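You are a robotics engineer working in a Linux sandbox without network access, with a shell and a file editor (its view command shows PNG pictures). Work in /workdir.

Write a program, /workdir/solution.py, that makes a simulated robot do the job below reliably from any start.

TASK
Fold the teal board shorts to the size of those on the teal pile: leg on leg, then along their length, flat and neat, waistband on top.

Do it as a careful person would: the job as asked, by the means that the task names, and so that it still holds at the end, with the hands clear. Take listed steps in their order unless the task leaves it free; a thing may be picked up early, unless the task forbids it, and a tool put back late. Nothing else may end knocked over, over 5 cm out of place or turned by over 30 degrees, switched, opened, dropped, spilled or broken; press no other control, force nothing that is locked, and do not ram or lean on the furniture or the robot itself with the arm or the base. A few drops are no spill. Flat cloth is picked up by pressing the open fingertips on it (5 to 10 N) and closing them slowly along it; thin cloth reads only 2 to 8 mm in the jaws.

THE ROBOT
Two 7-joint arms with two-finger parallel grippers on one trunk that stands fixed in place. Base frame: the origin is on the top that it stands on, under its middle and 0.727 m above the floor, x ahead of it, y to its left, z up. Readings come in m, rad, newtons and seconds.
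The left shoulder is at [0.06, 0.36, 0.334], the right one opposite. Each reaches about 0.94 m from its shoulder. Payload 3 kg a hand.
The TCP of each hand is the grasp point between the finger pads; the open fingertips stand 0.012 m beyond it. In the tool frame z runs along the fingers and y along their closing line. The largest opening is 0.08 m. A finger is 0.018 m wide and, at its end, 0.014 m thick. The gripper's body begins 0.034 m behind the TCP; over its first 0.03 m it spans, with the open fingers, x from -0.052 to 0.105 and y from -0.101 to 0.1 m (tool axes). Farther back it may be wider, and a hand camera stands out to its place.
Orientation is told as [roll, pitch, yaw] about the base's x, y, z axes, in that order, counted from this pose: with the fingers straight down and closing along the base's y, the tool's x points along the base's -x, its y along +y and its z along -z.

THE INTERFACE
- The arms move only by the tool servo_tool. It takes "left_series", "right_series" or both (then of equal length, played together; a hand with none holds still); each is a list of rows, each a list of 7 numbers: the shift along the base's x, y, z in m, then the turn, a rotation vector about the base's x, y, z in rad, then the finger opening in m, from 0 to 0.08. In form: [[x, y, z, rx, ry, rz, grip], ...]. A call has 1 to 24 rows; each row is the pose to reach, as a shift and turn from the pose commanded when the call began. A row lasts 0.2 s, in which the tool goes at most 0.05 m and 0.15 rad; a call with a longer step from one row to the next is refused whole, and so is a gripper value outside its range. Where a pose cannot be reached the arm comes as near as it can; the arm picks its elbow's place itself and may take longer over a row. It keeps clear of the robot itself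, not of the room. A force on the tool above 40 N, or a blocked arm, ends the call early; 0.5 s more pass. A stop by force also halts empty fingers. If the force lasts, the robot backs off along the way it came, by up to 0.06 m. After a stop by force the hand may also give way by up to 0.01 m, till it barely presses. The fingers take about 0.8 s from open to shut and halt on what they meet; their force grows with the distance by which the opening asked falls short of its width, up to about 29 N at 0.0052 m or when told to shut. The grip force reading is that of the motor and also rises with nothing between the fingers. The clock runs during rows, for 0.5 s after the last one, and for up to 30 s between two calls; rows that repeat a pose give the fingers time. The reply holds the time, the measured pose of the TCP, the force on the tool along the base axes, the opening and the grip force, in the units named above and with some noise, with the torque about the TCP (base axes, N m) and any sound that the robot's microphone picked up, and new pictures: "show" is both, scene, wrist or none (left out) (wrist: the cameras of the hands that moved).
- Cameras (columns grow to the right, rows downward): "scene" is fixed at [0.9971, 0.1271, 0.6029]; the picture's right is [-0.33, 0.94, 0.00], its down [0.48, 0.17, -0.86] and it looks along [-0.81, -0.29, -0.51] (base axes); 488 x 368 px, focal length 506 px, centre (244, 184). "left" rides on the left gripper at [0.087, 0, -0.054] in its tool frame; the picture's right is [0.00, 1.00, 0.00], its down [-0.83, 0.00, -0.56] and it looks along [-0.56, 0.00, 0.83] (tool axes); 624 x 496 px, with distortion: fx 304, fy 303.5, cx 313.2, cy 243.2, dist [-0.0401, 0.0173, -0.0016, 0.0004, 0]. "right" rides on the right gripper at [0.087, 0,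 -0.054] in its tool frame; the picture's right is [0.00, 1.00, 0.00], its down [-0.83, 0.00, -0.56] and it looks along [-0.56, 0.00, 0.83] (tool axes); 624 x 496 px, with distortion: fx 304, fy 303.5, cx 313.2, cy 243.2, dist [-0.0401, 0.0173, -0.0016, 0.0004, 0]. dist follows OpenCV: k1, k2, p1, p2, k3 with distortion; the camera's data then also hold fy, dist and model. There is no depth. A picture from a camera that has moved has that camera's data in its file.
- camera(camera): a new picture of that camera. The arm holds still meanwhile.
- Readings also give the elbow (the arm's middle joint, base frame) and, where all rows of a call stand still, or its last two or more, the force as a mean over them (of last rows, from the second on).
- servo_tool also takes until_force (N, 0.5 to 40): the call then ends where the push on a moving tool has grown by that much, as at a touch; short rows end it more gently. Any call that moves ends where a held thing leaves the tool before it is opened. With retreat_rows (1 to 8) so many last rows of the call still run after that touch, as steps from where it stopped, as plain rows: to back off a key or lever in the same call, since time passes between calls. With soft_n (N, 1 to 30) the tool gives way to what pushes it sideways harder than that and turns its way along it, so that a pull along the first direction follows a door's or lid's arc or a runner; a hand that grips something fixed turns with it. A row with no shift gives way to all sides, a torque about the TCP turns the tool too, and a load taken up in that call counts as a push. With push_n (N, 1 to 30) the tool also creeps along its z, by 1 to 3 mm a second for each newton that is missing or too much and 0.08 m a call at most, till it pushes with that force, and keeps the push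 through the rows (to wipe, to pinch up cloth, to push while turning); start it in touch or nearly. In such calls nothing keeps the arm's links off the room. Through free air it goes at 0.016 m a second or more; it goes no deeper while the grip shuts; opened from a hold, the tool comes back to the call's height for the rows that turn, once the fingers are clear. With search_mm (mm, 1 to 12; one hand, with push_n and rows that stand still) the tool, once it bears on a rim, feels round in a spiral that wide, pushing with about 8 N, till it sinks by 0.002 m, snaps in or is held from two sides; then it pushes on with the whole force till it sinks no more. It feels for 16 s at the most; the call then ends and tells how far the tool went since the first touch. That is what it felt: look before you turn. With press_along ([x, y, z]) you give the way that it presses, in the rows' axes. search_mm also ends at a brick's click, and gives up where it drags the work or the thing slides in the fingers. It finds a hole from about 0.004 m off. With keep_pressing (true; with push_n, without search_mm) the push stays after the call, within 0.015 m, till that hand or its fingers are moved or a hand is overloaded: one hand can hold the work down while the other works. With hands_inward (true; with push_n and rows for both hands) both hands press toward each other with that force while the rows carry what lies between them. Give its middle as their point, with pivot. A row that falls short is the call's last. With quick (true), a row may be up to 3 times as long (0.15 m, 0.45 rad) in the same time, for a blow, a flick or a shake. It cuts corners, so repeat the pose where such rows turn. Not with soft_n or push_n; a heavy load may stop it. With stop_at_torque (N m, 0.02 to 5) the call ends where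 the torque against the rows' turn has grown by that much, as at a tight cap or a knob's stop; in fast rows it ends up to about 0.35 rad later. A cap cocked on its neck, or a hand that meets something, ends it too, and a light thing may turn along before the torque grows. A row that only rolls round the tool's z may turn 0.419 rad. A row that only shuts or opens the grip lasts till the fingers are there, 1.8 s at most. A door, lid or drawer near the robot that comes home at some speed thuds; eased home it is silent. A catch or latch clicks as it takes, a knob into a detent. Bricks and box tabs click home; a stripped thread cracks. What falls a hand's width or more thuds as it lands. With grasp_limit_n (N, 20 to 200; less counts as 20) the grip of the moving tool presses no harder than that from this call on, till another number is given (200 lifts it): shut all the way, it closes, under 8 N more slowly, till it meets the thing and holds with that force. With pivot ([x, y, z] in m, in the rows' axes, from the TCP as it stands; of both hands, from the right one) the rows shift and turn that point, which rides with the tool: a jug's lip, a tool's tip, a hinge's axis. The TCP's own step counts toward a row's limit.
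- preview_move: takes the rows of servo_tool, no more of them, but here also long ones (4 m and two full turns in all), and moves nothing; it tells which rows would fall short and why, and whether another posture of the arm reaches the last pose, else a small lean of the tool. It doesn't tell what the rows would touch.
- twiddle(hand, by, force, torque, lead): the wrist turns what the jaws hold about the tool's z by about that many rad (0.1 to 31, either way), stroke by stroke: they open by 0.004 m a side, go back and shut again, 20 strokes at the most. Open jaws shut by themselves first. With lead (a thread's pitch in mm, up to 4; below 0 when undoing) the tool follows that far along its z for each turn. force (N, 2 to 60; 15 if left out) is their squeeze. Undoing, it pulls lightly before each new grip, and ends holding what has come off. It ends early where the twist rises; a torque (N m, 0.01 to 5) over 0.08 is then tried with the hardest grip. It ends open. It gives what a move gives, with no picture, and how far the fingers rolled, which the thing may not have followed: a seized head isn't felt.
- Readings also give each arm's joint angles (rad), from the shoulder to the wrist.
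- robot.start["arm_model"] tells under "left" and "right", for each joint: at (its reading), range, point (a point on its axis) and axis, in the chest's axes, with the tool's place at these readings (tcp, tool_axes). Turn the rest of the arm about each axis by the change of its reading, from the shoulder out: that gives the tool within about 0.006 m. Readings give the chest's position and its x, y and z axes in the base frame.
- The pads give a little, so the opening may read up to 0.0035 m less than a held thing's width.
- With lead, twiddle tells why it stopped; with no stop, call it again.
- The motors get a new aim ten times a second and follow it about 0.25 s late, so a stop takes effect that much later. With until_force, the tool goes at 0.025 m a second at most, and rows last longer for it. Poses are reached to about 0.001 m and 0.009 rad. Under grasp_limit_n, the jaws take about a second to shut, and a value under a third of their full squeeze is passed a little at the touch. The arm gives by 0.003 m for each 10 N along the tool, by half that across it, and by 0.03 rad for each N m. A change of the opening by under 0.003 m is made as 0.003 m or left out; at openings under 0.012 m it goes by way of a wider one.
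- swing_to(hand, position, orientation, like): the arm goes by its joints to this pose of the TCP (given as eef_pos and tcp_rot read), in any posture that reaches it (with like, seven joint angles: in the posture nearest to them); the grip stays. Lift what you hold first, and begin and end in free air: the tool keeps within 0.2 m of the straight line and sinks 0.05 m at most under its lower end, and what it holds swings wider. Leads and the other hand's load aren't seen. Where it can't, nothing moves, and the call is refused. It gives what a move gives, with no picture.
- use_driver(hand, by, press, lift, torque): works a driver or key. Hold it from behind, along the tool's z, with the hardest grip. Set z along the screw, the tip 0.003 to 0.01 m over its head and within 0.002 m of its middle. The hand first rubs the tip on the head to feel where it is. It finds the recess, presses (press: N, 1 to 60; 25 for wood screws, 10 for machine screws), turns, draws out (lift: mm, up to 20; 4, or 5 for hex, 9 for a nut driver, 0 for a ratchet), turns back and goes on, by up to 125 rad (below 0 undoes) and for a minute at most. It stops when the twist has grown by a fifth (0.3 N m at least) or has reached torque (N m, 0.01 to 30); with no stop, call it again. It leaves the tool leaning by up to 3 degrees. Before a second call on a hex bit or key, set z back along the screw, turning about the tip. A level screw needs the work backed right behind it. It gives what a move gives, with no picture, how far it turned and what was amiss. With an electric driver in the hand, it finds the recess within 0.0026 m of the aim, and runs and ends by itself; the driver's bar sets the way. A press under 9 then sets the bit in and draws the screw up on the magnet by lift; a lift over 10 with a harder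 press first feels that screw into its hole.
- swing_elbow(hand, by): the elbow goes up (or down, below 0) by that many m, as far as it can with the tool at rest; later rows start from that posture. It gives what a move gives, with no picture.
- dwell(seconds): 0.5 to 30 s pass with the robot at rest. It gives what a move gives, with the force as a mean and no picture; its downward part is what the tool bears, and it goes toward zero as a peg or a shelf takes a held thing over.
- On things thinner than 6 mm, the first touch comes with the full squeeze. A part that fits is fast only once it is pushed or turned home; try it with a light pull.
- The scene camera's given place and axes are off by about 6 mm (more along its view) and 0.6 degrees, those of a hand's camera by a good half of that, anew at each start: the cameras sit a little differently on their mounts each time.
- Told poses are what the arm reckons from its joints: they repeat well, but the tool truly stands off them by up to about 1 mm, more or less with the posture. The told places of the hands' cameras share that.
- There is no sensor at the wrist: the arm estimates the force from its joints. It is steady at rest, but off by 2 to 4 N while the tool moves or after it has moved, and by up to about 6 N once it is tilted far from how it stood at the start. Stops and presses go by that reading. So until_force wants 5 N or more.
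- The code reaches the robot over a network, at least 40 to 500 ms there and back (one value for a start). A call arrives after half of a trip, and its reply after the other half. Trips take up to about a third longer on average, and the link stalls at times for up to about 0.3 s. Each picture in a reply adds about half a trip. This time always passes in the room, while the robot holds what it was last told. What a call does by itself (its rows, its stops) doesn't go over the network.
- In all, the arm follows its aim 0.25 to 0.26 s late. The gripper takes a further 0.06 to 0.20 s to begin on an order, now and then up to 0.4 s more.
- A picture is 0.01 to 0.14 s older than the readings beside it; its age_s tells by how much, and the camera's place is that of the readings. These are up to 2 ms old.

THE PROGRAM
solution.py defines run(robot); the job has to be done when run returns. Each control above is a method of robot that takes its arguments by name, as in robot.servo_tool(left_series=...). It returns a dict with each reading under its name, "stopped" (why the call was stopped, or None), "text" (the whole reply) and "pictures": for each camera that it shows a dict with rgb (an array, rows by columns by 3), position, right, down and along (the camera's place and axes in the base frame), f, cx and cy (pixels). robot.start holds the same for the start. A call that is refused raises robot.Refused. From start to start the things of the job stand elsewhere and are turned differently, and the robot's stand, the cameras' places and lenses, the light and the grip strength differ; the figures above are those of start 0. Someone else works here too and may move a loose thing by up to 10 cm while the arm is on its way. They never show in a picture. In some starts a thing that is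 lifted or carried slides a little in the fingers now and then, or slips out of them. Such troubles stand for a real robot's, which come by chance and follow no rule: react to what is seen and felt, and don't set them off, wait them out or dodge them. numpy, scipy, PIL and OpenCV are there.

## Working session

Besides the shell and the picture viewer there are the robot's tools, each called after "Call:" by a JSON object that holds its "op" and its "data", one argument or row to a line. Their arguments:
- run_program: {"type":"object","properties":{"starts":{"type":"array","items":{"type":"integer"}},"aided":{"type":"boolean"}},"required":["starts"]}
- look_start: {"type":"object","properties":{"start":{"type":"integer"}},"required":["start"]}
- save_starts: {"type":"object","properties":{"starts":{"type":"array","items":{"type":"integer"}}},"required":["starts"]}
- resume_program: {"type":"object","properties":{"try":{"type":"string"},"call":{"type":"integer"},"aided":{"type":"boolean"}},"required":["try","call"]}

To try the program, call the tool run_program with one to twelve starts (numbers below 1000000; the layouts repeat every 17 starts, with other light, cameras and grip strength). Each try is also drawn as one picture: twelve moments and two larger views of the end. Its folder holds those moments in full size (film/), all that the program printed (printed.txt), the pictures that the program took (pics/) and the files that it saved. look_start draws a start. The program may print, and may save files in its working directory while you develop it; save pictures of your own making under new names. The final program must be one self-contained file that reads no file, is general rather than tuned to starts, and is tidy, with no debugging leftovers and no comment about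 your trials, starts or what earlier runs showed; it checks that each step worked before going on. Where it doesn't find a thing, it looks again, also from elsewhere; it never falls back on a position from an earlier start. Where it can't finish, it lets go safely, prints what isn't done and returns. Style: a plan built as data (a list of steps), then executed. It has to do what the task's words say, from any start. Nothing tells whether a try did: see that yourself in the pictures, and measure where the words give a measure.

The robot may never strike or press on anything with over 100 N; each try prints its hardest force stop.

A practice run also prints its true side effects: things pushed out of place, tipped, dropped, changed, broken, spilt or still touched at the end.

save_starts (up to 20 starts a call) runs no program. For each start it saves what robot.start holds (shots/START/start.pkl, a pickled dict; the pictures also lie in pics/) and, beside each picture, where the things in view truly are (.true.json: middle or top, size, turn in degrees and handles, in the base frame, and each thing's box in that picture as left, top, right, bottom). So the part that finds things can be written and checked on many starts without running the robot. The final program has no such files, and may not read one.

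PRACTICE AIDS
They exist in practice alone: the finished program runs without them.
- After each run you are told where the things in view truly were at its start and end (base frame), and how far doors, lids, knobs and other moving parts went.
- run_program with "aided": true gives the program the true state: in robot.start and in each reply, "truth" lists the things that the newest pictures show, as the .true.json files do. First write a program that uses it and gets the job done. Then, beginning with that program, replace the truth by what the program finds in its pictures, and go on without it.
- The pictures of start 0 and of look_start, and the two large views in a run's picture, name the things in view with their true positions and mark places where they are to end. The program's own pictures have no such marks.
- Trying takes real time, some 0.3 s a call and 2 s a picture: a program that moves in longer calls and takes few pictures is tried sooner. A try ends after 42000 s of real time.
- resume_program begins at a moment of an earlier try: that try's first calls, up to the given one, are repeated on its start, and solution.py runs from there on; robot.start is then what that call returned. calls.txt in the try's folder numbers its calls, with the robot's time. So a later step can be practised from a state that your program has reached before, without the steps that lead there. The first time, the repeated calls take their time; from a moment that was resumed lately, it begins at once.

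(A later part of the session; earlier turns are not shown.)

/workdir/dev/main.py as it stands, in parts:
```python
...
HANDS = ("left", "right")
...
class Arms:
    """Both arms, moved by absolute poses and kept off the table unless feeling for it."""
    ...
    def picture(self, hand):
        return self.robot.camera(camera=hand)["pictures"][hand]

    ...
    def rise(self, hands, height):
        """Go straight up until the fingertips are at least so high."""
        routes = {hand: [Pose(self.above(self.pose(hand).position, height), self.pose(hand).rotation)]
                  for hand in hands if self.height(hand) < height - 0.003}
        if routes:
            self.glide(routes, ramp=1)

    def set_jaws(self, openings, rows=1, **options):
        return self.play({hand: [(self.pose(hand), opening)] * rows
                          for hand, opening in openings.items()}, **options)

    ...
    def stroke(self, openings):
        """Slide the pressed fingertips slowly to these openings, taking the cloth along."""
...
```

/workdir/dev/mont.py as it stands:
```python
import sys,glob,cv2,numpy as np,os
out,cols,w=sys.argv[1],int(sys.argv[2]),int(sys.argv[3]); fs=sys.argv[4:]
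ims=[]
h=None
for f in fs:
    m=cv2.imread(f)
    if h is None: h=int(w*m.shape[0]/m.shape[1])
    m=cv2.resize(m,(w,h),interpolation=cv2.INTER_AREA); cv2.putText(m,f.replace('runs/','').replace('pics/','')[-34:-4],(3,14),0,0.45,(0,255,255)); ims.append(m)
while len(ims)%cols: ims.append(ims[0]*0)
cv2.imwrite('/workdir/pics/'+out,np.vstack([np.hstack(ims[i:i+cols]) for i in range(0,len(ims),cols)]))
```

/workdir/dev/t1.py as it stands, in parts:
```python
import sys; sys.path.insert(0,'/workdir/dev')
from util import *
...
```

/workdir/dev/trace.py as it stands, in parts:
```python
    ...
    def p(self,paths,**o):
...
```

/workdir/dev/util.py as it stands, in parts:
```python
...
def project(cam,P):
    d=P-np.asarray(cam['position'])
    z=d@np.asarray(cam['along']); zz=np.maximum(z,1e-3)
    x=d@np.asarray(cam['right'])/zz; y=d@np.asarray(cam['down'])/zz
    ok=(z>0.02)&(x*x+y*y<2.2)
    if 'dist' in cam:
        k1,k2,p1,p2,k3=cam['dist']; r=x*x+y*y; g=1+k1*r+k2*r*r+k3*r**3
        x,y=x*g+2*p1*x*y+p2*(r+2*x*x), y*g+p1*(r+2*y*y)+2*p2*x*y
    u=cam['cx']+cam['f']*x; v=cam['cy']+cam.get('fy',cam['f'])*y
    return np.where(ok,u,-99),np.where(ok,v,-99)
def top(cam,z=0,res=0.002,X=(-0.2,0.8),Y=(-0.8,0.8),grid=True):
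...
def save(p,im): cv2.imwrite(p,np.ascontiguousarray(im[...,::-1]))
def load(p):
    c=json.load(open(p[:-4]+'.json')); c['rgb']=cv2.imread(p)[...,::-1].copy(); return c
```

View /workdir/pics/ends.png

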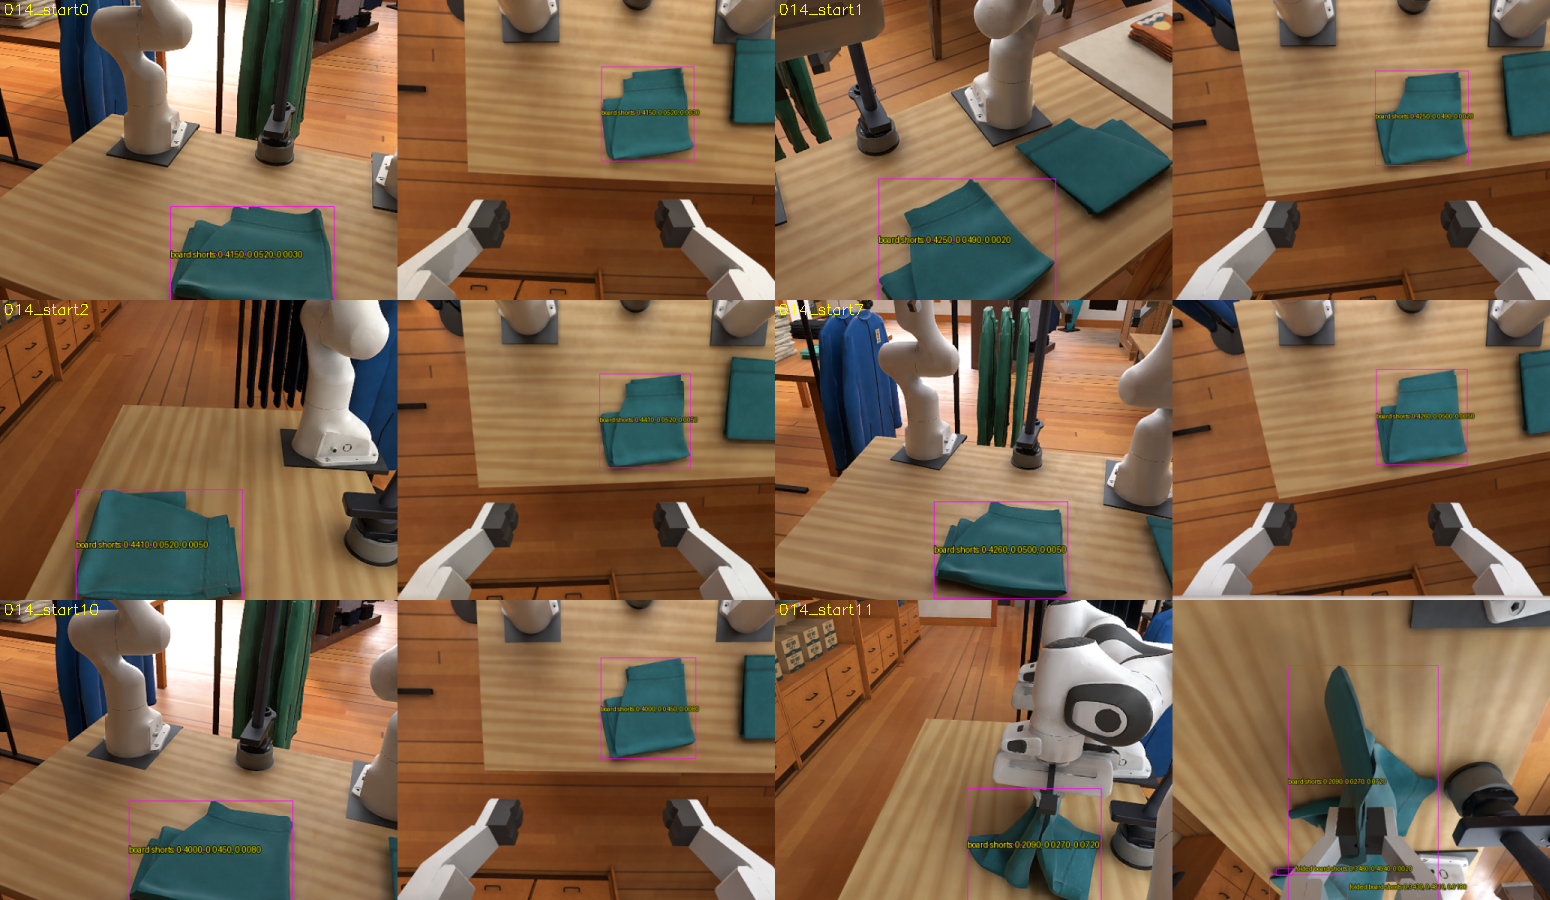

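```bash
cd /workdir && for s in 0 1 2 7 10 11; do echo "== $s"; grep -E "gap|pinch<pinch|carry|stroke" runs/014_start$s/log.txt | cut -c1-170; ls runs/014_start$s/pics | grep png | tr '\n' ' '; echo; done
```

```text
== 0
   gap [-0.004  0.057] table 0.0
   gap [0.0005 0.056 ] table 0.0
   gap [-0.0005  0.06  ] table -0.0051
stroke<gather_legs t=22 | l [ 0.539 -0.056  0.009] F[-3  0  8] o26.1 g0 | r [ 0.126 -0.03   0.047] F[ 0  0 -1] o50.1 g0 
   gap [-0.001  0.009] table -0.0051
stroke<pinch<pinch t=37 | l [ 0.54  -0.057  0.009] F[-2  0  7] o11.4 g3 | r [ 0.135 -0.03   0.009] F[-1 -2  6] o12.0 g2 
set_jaws<pinch<pinch t=43 | l [ 0.54  -0.057  0.009] F[-2  1  5] o5.7 g3 | r [ 0.136 -0.03   0.009] F[0 0 7] o6.6 g10 
set_jaws<pinch<pinch t=46 | l [ 0.54  -0.056  0.01 ] F[-1  1 -1] o3.9 g10 | r [ 0.136 -0.031  0.01 ] F[1 1 0] o5.7 g18 
set_jaws<pinch<pinch t=47 | l [ 0.54  -0.056  0.01 ] F[-1  1 -1] o3.6 g29 | r [ 0.136 -0.031  0.01 ] F[1 1 0] o5.4 g29 
glide<carry<c t=52 | l [ 0.515 -0.249  0.295] F[-3  0 -3] o3.6 g29 | r [ 0.135 -0.11   0.296] F[ 0  1 -3] o5.4 g29 
glide<carry<c t=58 | l [0.538 0.16  0.029] F[-2 -1  0] o3.6 g29 | r [0.136 0.12  0.029] F[ 2  2 -2] o5.1 g29 
stroke<pinch<pinch t=90 | l [0.366 0.156 0.01 ] F[-1  0  0] o14.1 g0 | r [ 0.397 -0.074  0.011] F[1 1 2] o12.9 g11 stopped in row 7 (right hand): the held thing left the 
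stroke<pinch<pinch t=91 | l [0.366 0.156 0.01 ] F[-2  0  6] o14.1 g0 | r [ 0.397 -0.074  0.01 ] F[ 0 -1  5] o12.9 g11 
set_jaws<pinch<pinch t=97 | l [0.366 0.156 0.01 ] F[-1  0  6] o8.4 g12 | r [ 0.397 -0.074  0.01 ] F[ 0 -1  7] o11.1 g27 
set_jaws<pinch<pinch t=104 | l [0.366 0.156 0.011] F[-1  0  0] o8.1 g11 | r [ 0.397 -0.074  0.01 ] F[ 0 -1  7] o11.1 g27 
set_jaws<pinch<pinch t=110 | l [0.366 0.156 0.011] F[-1  0  0] o8.1 g11 | r [ 0.397 -0.074  0.01 ] F[ 0 -1  7] o11.1 g27 
set_jaws<pinch<pinch t=116 | l [0.366 0.156 0.011] F[-1  0  0] o8.1 g12 | r [ 0.397 -0.074  0.01 ] F[ 0 -1  7] o11.1 g27 
set_jaws<pinch<pinch t=122 | l [0.366 0.156 0.011] F[-1  0  0] o8.1 g11 | r [ 0.397 -0.074  0.01 ] F[-1 -1  7] o11.1 g28 
glide<carry<c t=125 | l [0.197 0.133 0.225] F[-1  0 -3] o8.1 g11 | r [ 0.229 -0.098  0.226] F[ 0  1 -2] o7.5 g16 
glide<carry<c t=131 | l [0.5   0.175 0.033] F[-2  1 -1] o8.1 g10 | r [ 0.531 -0.055  0.034] F[-1  1 -3] o7.2 g16 
000_left.png 000_right.png 000_scene.png 002_left.png 003_right.png 007_left.png 008_right.png 011_left.png 016_left.png 023_left.png 024_right.png 036_scene.png 037_left.png 038_right.png 041_scene.png 042_left.png 043_right.png 049_left.png 050_right.png 051_left.png 052_right.png 055_left.png 057_left.png 058_right.png 077_scene.png 078_left.png 079_right.png 081_scene.png 082_left.png 083_right.png 088_left.png 089_right.png 
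== 1
   gap [-0.0025  0.06  ] table 0.0
   gap [-0.001  0.057] table 0.0
   gap [-0.0005  0.064 ] table -0.0064
stroke<gather_legs t=23 | l [0.528 0.001 0.008] F[-2 -1  7] o21.0 g2 | r [ 0.127 -0.053  0.047] F[-1  0 -1] o50.0 g0 
   gap [-0.001  0.005] table -0.0064
stroke<pinch<pinch t=38 | l [0.528 0.    0.008] F[-2  1  7] o14.0 g3 | r [ 0.128 -0.053  0.009] F[1 0 7] o14.3 g3 
set_jaws<pinch<pinch t=45 | l [0.529 0.    0.008] F[-2  0  8] o4.6 g6 | r [ 0.128 -0.052  0.01 ] F[0 0 9] o8.0 g16 
set_jaws<pinch<pinch t=46 | l [ 0.528 -0.     0.008] F[-3 -1 -1] o4.2 g6 | r [ 0.128 -0.052  0.01 ] F[1 0 9] o8.0 g15 
set_jaws<pinch<pinch t=52 | l [ 0.528 -0.     0.008] F[-3 -1 -1] o4.2 g6 | r [ 0.128 -0.052  0.01 ] F[1 0 9] o8.0 g16 
set_jaws<pinch<pinch t=54 | l [ 0.528 -0.     0.008] F[-3 -1 -1] o4.2 g6 | r [ 0.128 -0.052  0.01 ] F[1 0 9] o8.0 g16 
set_jaws<pinch<pinch t=59 | l [ 0.528 -0.     0.008] F[-3 -1 -1] o4.2 g6 | r [ 0.128 -0.052  0.01 ] F[0 0 9] o8.0 g15 
glide<carry<c t=65 | l [ 0.506 -0.249  0.295] F[-2  1 -4] o4.2 g6 | r [ 0.128 -0.111  0.297] F[ 0 -1 -1] o5.9 g12 
glide<carry<c t=72 | l [0.531 0.154 0.029] F[-2 -4 -2] o4.2 g5 | r [0.127 0.12  0.028] F[-2 -1 -2] o5.6 g21 
stroke<pinch<pinch t=105 | l [0.371 0.143 0.01 ] F[-2 -2 10] o16.4 g6 | r [ 0.403 -0.08   0.01 ] F[1 0 7] o16.4 g6 
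set_jaws<pinch<pinch t=106 | l [0.371 0.142 0.012] F[-4 -4  9] o11.2 g21 | r [ 0.404 -0.079  0.01 ] F[1 3 6] o7.7 g20 
glide<carry<c t=110 | l [0.202 0.12  0.22 ] F[ 2 -1 -1] o8.8 g17 | r [ 0.232 -0.104  0.221] F[-1 -1 -2] o7.3 g19 
glide<carry<c t=116 | l [0.505 0.161 0.033] F[-2 -1 -2] o8.8 g16 | r [ 0.536 -0.06   0.033] F[-2 -1 -2] o7.0 g18 
000_left.png 000_right.png 000_scene.png 002_left.png 003_right.png 007_left.png 008_right.png 011_left.png 016_left.png 023_left.png 024_right.png 041_scene.png 042_left.png 043_right.png 046_scene.png 047_left.png 048_right.png 054_left.png 055_right.png 056_left.png 057_right.png 060_left.png 063_left.png 064_right.png 074_scene.png 075_left.png 076_right.png 078_scene.png 079_left.png 080_right.png 085_left.png 086_right.png 
== 2
   gap [-0.005  0.059] table 0.0
   gap [0.001 0.059] table 0.0
   gap [0.    0.063] table -0.0034
stroke<gather_legs t=22 | l [ 0.547 -0.022  0.011] F[0 1 7] o21.9 g2 | r [ 0.141 -0.034  0.046] F[ 0 -1  1] o50.0 g0 
   gap [-0.0005  0.006 ] table -0.0034
stroke<pinch<pinch t=35 | l [ 0.548 -0.023  0.011] F[-2  1  8] o13.5 g4 | r [ 0.145 -0.033  0.012] F[ 1 -1  6] o13.8 g2 
set_jaws<pinch<pinch t=41 | l [ 0.548 -0.023  0.011] F[-2  1  8] o4.6 g5 | r [ 0.146 -0.033  0.012] F[ 0 -1  7] o5.9 g5 
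set_jaws<pinch<pinch t=43 | l [ 0.547 -0.023  0.011] F[-1  0  1] o4.1 g8 | r [ 0.146 -0.033  0.013] F[ 0 -1  1] o5.1 g11 
set_jaws<pinch<pinch t=44 | l [ 0.547 -0.023  0.011] F[-1  0  1] o3.5 g30 | r [ 0.146 -0.033  0.012] F[ 0 -1  1] o4.6 g30 
glide<carry<c t=49 | l [ 0.522 -0.25   0.298] F[-1  0  0] o3.5 g30 | r [ 0.146 -0.111  0.298] F[ 0 -1 -1] o4.6 g29 
glide<carry<c t=55 | l [0.545 0.16  0.031] F[-1  0  1] o3.5 g30 | r [0.145 0.12  0.031] F[-1 -2  1] o4.3 g30 
stroke<pinch<pinch t=84 | l [0.39  0.146 0.015] F[-1  0  4] o12.4 g5 | r [ 0.421 -0.068  0.013] F[-1 -1  3] o13.8 g4 stopped in row 7 (left hand): the held thing left the
stroke<pinch<pinch t=85 | l [0.391 0.146 0.015] F[-1  0  5] o12.7 g5 | r [ 0.421 -0.068  0.013] F[-2 -1  5] o13.8 g3 
set_jaws<pinch<pinch t=86 | l [0.391 0.146 0.016] F[-2 -2  7] o8.4 g29 | r [ 0.421 -0.068  0.013] F[1 0 4] o8.4 g22 
glide<carry<c t=90 | l [0.222 0.122 0.224] F[ 0 -1  0] o8.1 g28 | r [ 0.252 -0.092  0.225] F[1 0 0] o8.4 g20 
glide<carry<c t=95 | l [0.524 0.165 0.036] F[-1  0  1] o8.1 g27 | r [ 0.555 -0.05   0.036] F[ 1 -2  0] o8.1 g20 
000_left.png 000_right.png 000_scene.png 002_left.png 003_right.png 007_left.png 008_right.png 011_left.png 016_left.png 023_left.png 024_right.png 037_scene.png 038_left.png 039_right.png 042_scene.png 043_left.png 044_right.png 050_left.png 051_right.png 052_left.png 053_right.png 056_left.png 058_left.png 059_right.png 071_scene.png 072_left.png 073_right.png 075_scene.png 076_left.png 077_right.png 082_left.png 083_right.png 
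== 7
   gap [0.001 0.061] table 0.0
   gap [0.0005 0.06  ] table 0.0
   gap [0.    0.067] table -0.004
stroke<gather_legs t=20 | l [0.517 0.042 0.01 ] F[1 0 8] o18.9 g0 | r [ 0.118 -0.028  0.047] F[0 0 0] o49.9 g0 
   gap [0.    0.003] table -0.004
stroke<pinch<pinch t=33 | l [0.517 0.042 0.01 ] F[-2 -1  6] o12.2 g2 | r [ 0.12  -0.027  0.011] F[0 0 7] o14.2 g1 
set_jaws<pinch<pinch t=39 | l [0.517 0.042 0.01 ] F[-3 -2  6] o3.7 g35 | r [ 0.121 -0.026  0.011] F[1 1 8] o6.4 g7 
set_jaws<pinch<pinch t=42 | l [0.517 0.042 0.01 ] F[-3 -2  6] o3.7 g35 | r [ 0.121 -0.026  0.012] F[0 0 1] o5.4 g22 
set_jaws<pinch<pinch t=43 | l [0.517 0.042 0.01 ] F[-3 -2  6] o3.7 g35 | r [ 0.121 -0.026  0.012] F[0 0 0] o5.1 g34 
glide<carry<c t=48 | l [ 0.496 -0.25   0.298] F[ 0  2 -2] o3.7 g35 | r [ 0.12  -0.112  0.298] F[ 1  0 -2] o5.1 g35 
glide<carry<c t=53 | l [0.522 0.16  0.031] F[-1 -1 -2] o3.7 g35 | r [0.121 0.121 0.03 ] F[ 1 -1  0] o5.0 g35 
stroke<pinch<pinch t=80 | l [0.372 0.147 0.014] F[ 1 -2  9] o12.6 g8 | r [ 0.398 -0.053  0.013] F[-1  0  6] o12.5 g13 
set_jaws<pinch<pinch t=81 | l [0.372 0.147 0.015] F[-1 -2 14] o8.6 g34 | r [ 0.398 -0.053  0.013] F[-1  0  6] o6.6 g25 
glide<carry<c t=85 | l [0.202 0.126 0.221] F[ 2 -1 -2] o6.7 g27 | r [ 0.228 -0.075  0.222] F[ 0  3 -2] o6.6 g24 
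glide<carry<c t=90 | l [0.506 0.164 0.035] F[ 0  0 -1] o6.7 g27 | r [ 0.531 -0.035  0.035] F[-2  0  0] o6.6 g24 
000_left.png 000_right.png 000_scene.png 002_left.png 003_right.png 007_left.png 008_right.png 011_left.png 015_left.png 022_left.png 023_right.png 036_scene.png 037_left.png 038_right.png 041_scene.png 042_left.png 043_right.png 049_left.png 050_right.png 051_left.png 052_right.png 055_left.png 057_left.png 058_right.png 068_scene.png 069_left.png 070_right.png 072_scene.png 073_left.png 074_right.png 079_left.png 080_right.png 
== 10
   gap [0.0005 0.062 ] table 0.0
   gap [-0.001  0.059] table 0.0
   gap [-0.001  0.061] table 0.0
stroke<gather_legs t=20 | l [0.508 0.004 0.014] F[-1 -1  6] o24.8 g0 | r [0.106 0.001 0.046] F[-1 -2  1] o50.0 g0 
   gap [-0.001  0.007] table 0.0
stroke<pinch<pinch t=34 | l [0.508 0.003 0.014] F[0 0 6] o12.4 g2 | r [0.112 0.001 0.015] F[1 0 7] o13.6 g3 
set_jaws<pinch<pinch t=40 | l [0.508 0.003 0.014] F[0 0 7] o5.4 g6 | r [0.111 0.001 0.016] F[ 0 -1  8] o8.2 g16 
set_jaws<pinch<pinch t=42 | l [0.508 0.003 0.016] F[0 0 1] o4.2 g7 | r [0.111 0.001 0.016] F[ 0 -1  8] o8.2 g15 
set_jaws<pinch<pinch t=43 | l [0.507 0.003 0.015] F[0 0 2] o3.8 g21 | r [0.111 0.001 0.016] F[ 0 -1  8] o8.2 g15 
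glide<carry<c t=48 | l [ 0.481 -0.25   0.304] F[-1  2 -2] o3.6 g21 | r [ 0.111 -0.11   0.306] F[ 2  0 -2] o6.2 g11 
glide<carry<c t=54 | l [0.506 0.16  0.035] F[-1  0 -1] o3.6 g21 | r [0.111 0.12  0.034] F[ 1 -1  2] o6.0 g11 
stroke<pinch<pinch t=82 | l [0.354 0.144 0.016] F[1 0 7] o16.0 g4 | r [ 0.383 -0.062  0.016] F[0 0 7] o12.8 g5 
set_jaws<pinch<pinch t=84 | l [0.354 0.144 0.016] F[ 1 -1  8] o13.2 g21 | r [ 0.383 -0.062  0.016] F[1 1 6] o7.0 g21 
glide<carry<c t=88 | l [0.185 0.12  0.23 ] F[0 1 0] o11.6 g19 | r [ 0.216 -0.087  0.229] F[ 3  1 -2] o6.8 g21 
glide<carry<c t=93 | l [0.487 0.164 0.039] F[-1  0  0] o11.6 g19 | r [ 0.518 -0.042  0.04 ] F[0 0 0] o6.8 g21 
000_left.png 000_right.png 000_scene.png 002_left.png 003_right.png 007_left.png 008_right.png 011_left.png 015_left.png 022_left.png 023_right.png 036_scene.png 037_left.png 038_right.png 041_scene.png 042_left.png 043_right.png 049_left.png 050_right.png 051_left.png 052_right.png 055_left.png 057_left.png 058_right.png 069_scene.png 070_left.png 071_right.png 073_scene.png 074_left.png 075_right.png 080_left.png 081_right.png 
== 11
   gap [-0.0025  0.056 ] table 0.0
   gap [0.    0.053] table 0.0
   gap [-0.0005  0.058 ] table -0.0052
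stroke<gather_legs t=20 | l [0.528 0.002 0.009] F[0 0 6] o27.0 g1 | r [ 0.118 -0.049  0.047] F[-1 -2  4] o50.0 g0 
   gap [-0.0005  0.01  ] table -0.0052
stroke<pinch<pinch t=32 | l [0.528 0.002 0.009] F[0 1 6] o12.9 g2 | r [ 0.118 -0.048  0.011] F[2 0 8] o14.1 g1 
set_jaws<pinch<pinch t=33 | l [0.529 0.002 0.01 ] F[0 2 9] o1.9 g22 | r [ 0.118 -0.049  0.011] F[0 0 7] o5.6 g22 
glide<carry<c t=38 | l [ 0.506 -0.25   0.298] F[-1  1  0] o1.5 g22 | r [ 0.117 -0.11   0.3  ] F[ 2 -1  2] o5.2 g23 
glide<carry<c t=43 | l [0.53  0.156 0.029] F[ 0 -1  1] o1.5 g22 | r [0.118 0.12  0.03 ] F[-1 -3  3] o5.2 g22 
stroke<pinch<pinch t=71 | l [0.356 0.108 0.011] F[0 0 6] o14.1 g0 | r [ 0.354 -0.181  0.01 ] F[ 0 -1  8] o13.7 g2 
set_jaws<pinch<pinch t=72 | l [0.356 0.108 0.011] F[ 0 -1  7] o7.4 g22 | r [ 0.353 -0.181  0.01 ] F[ 0 -1  8] o4.1 g22 
glide<carry<c t=76 | l [0.212 0.11  0.212] F[ 1 -1 -1] o6.7 g22 | r [ 0.218 -0.179  0.209] F[ 0 -3  1] o4.1 g22 a pose was out of reach
000_left.png 000_right.png 000_scene.png 002_left.png 003_right.png 007_left.png 008_right.png 011_left.png 015_left.png 022_left.png 023_right.png 033_scene.png 034_left.png 035_right.png 038_scene.png 039_left.png 040_right.png 046_left.png 047_right.png 048_left.png 049_right.png 052_left.png 054_left.png 055_right.png 066_scene.png 067_left.png 068_right.png 
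```

```bash
cd /workdir && d=runs/014_start11/pics; e=runs/014_start7/pics; python3 dev/mont.py a.png 4 400 $d/022_left.png $d/033_scene.png $d/034_left.png $d/035_right.png $d/039_left.png $d/046_left.png $e/036_scene.png $e/037_left.png $e/038_right.png $e/042_left.png $e/043_right.png $e/049_left.png runs/014_start0/pics/037_left.png runs/014_start1/pics/042_left.png runs/014_start2/pics/038_left.png runs/014_start10/pics/037_left.png
```

```text
(no output)
```

View /workdir/pics/a.png

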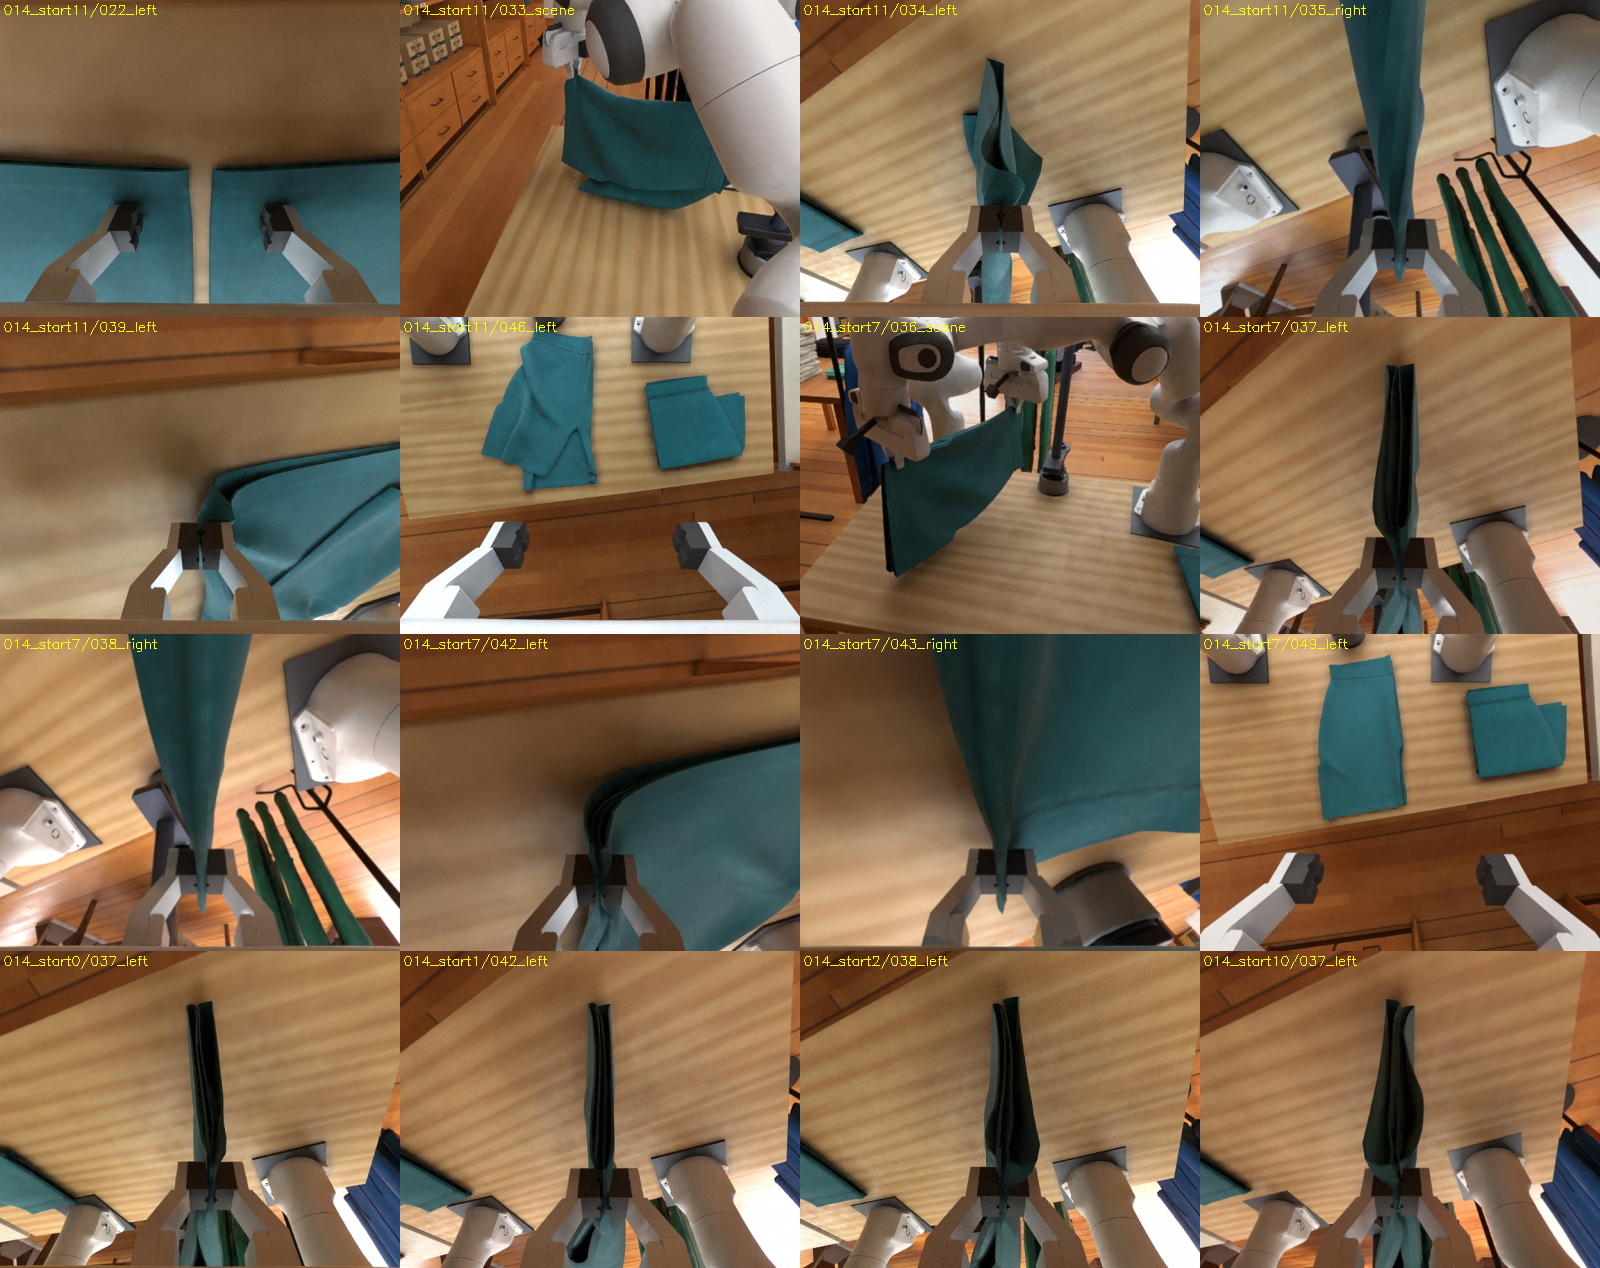

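```bash
cd /workdir && sed -n 20,34p runs/014_start11/calls.txt | cut -c1-200; cat > dev/x1.py <<'E'

def run(robot):
    a=Arms(robot); a.table=-0.0052
    a.picture('left')
    for d in (0.015,0.03,0.05,0.08):
        a.grip={h:0.0 for h in HANDS}
        a.rise(HANDS,d); a.picture('left'); a.picture('right'); a.picture('scene')
E
cat dev/main.py dev/trace.py dev/x1.py > solution.py
```

```text
20 24.6 s camera
21 25.8 s servo_tool
22 28.1 s servo_tool
23 29.2 s servo_tool
24 31.8 s servo_tool
25 33.1 s servo_tool
26 38.2 s servo_tool
27 38.3 s camera
28 38.4 s camera
29 38.5 s camera
30 43.4 s servo_tool
31 43.5 s camera
32 43.6 s camera
33 43.6 s camera
34 44.8 s servo_tool
```

```bash
cd /workdir && cat > dev/x1.py <<'E'

def run(robot):
    a=Arms(robot); a.table=-0.0052
    for l,r in ((0.05,0.04),(0.037,0.031),(0.025,0.022),(0.014,0.014)):
        a.stroke({'left':l,'right':r}); a.picture('left')
    a.set_jaws({h:0.0 for h in HANDS}); a.picture('left')
    for d in (0.02,0.05,0.09):
        a.rise(HANDS,d); a.picture('left')
E
cat dev/main.py dev/trace.py dev/x1.py > solution.py
```

```text
(no output)
```

Call:
{"op": "resume_program", "data": {
  "try": "runs/014_start11",
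  "call": 23
}}

```text
start 11: the program ran to its end; ended at 43 s after 16 calls; force stops 0; side effects: surf shorts is still touched; picture: runs/015_start11/film.png
truly, at the start (base frame, m): board shorts middle [0.323, -0.025, -0.003], its own corners (two of the hem, then the upper outer ends) [[0.601, -0.308, 0.001], [0.517, 0.321, 0.001], [0.057, 0.14, 0.001], [0.11, -0.25, 0.005]], the middle of its top edge [0.083, -0.057, -0.004], 100% lying open
truly, at the end (base frame, m): board shorts middle [0.322, -0.034, 0.014], its own corners (two of the hem, then the upper outer ends) [[0.58, -0.267, -0.002], [0.547, 0.23, 0.008], [0.076, 0.088, 0.0], [0.091, -0.194, 0.002]], the middle of its top edge [0.086, -0.052, 0.098], 82% lying open
```

```bash
cd /workdir && cat runs/015_start11/log.txt; python3 dev/mont.py a.png 3 533 runs/015_start11/pics/*_left.png
```

```text
stroke t=31 | l [0.528 0.002 0.009] F[0 1 7] o49.6 g1 | r [ 0.117 -0.048  0.011] F[ 0 -1  5] o40.0 g1 
stroke t=32 | l [0.528 0.002 0.009] F[0 0 7] o36.6 g2 | r [ 0.118 -0.048  0.011] F[0 0 7] o30.7 g1 
stroke t=33 | l [0.528 0.001 0.009] F[0 1 9] o24.1 g1 | r [ 0.118 -0.048  0.011] F[-1 -1  7] o21.8 g1 
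stroke t=35 | l [0.528 0.002 0.009] F[1 2 7] o13.7 g2 | r [ 0.118 -0.048  0.011] F[ 0 -2  8] o14.4 g2 
set_jaws t=40 | l [0.529 0.002 0.01 ] F[0 2 8] o2.6 g22 | r [ 0.118 -0.048  0.011] F[ 1 -2  8] o6.7 g5 
glide<rise t=41 | l [0.528 0.003 0.023] F[ 2 -1  1] o1.5 g22 | r [ 0.118 -0.049  0.026] F[0 0 1] o6.3 g6 
glide<rise t=42 | l [0.528 0.003 0.056] F[0 0 0] o1.5 g22 | r [ 0.118 -0.048  0.057] F[ 0 -2  1] o6.3 g6 
glide<rise t=43 | l [0.527 0.002 0.097] F[ 1 -1  0] o1.5 g22 | r [ 0.118 -0.048  0.096] F[ 0 -1  0] o6.3 g5 
```

View /workdir/pics/a.png

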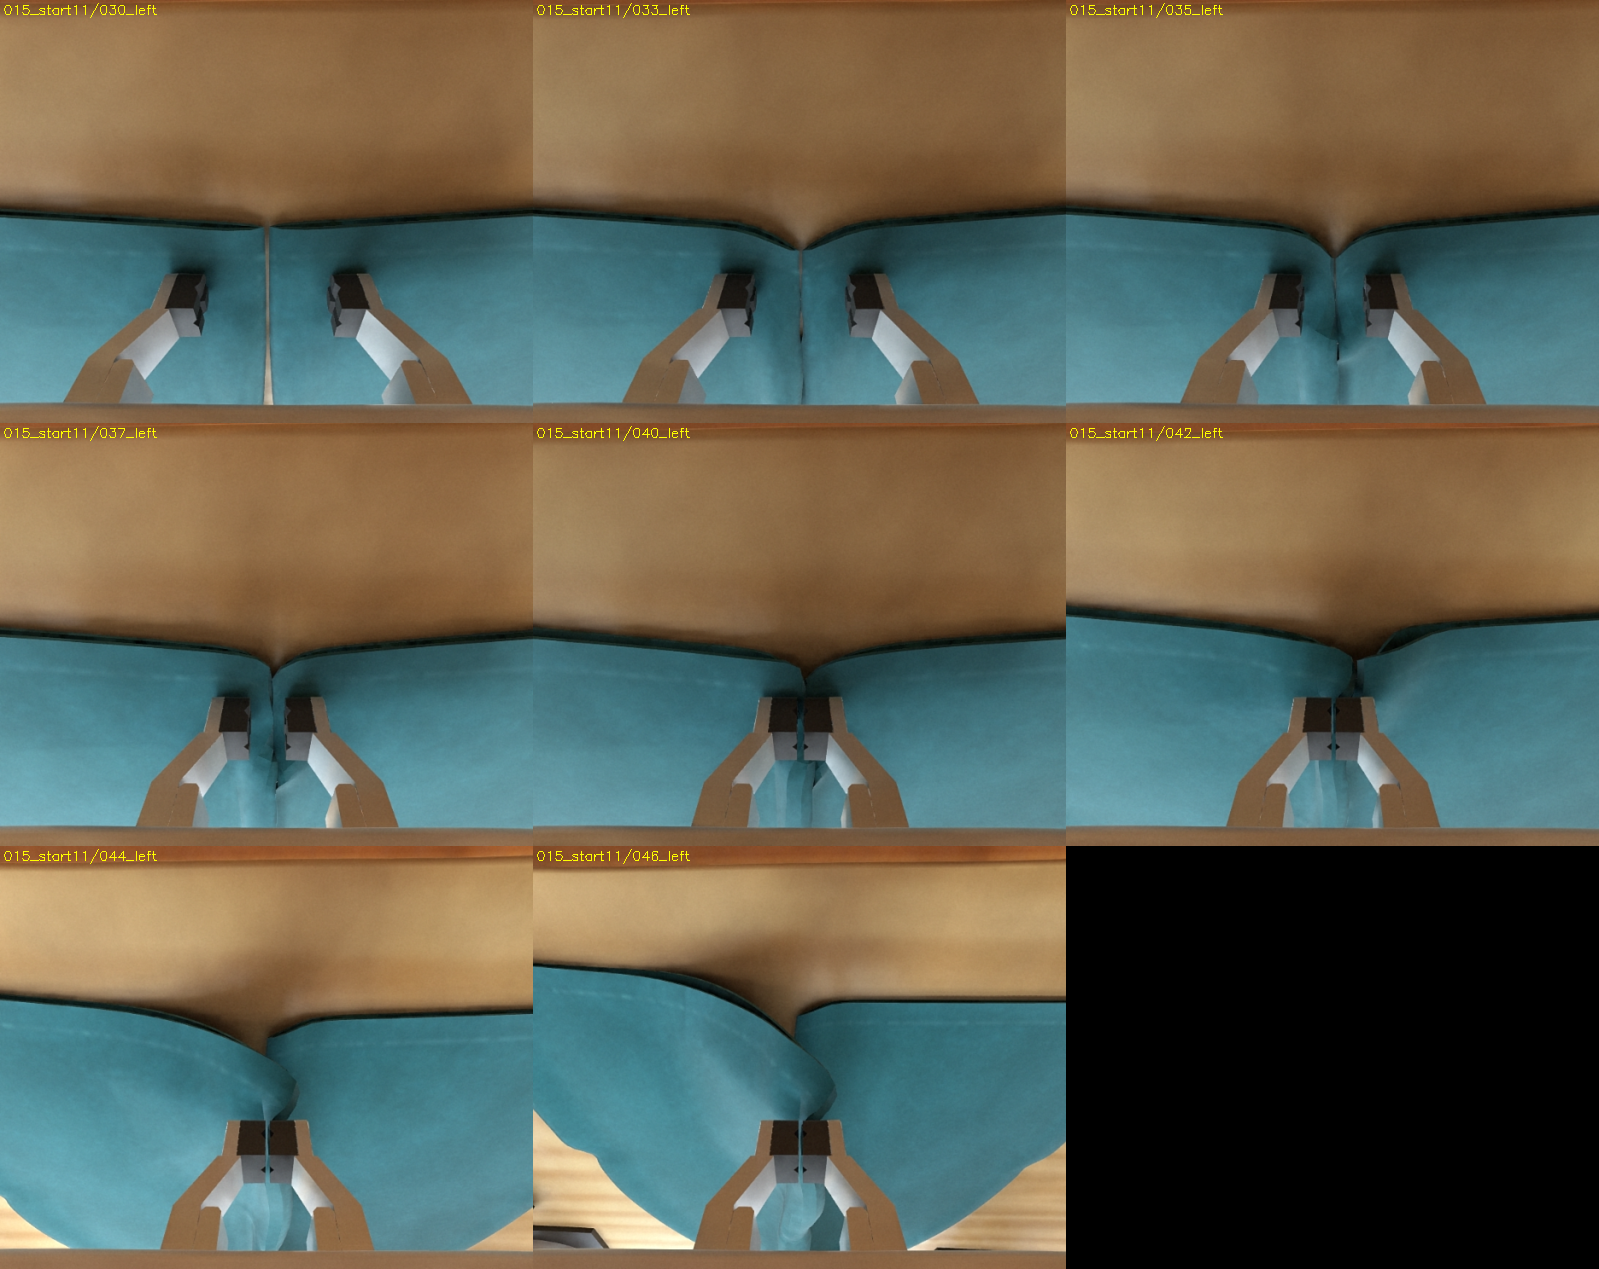

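```bash
cd /workdir && cat > dev/fin.py <<'E'
# usage: fin.py RUN [idx]  rectified top views of the overlook pictures (idx -1 = final, 1 = halved)
import sys; sys.path.insert(0,'/workdir/dev')
from util import *
idx=int(sys.argv[2]) if len(sys.argv)>2 else -1
ds=sorted(glob.glob('/workdir/runs/%s_*'%sys.argv[1]),key=lambda d:int(d.split('start')[1]))
ims=[]
for d in ds:
    ps=[p for p in sorted(glob.glob(d+'/pics/*_left.png')) if json.load(open(p[:-4]+'.json')).get('position',[0,0,0])[2]>0.6]
    try: p=ps[idx]
    except IndexError: continue
    m=top(load(p),0.015,0.0011,(0.17,0.61),(-0.2,0.24),False) if idx==-1 else top(load(p),0.01,0.0016,(0.03,0.67),(-0.2,0.225),False)
    m=np.clip((m/255.)**0.8*270,0,255).astype('u1')
    cv2.putText(m,d.split('/')[-1],(3,14),0,0.5,(255,255,0)); ims.append(m)
c=min(4 if idx==-1 else 6,len(ims))
while len(ims)%c: ims.append(ims[0]*0)
save('/workdir/pics/fin.png' if idx==-1 else '/workdir/pics/half.png',np.vstack([np.hstack(ims[i:i+c]) for i in range(0,len(ims),c)]))
E
python3 dev/fin.py 014; python3 dev/fin.py 014 1
```

```text
(no output)
```

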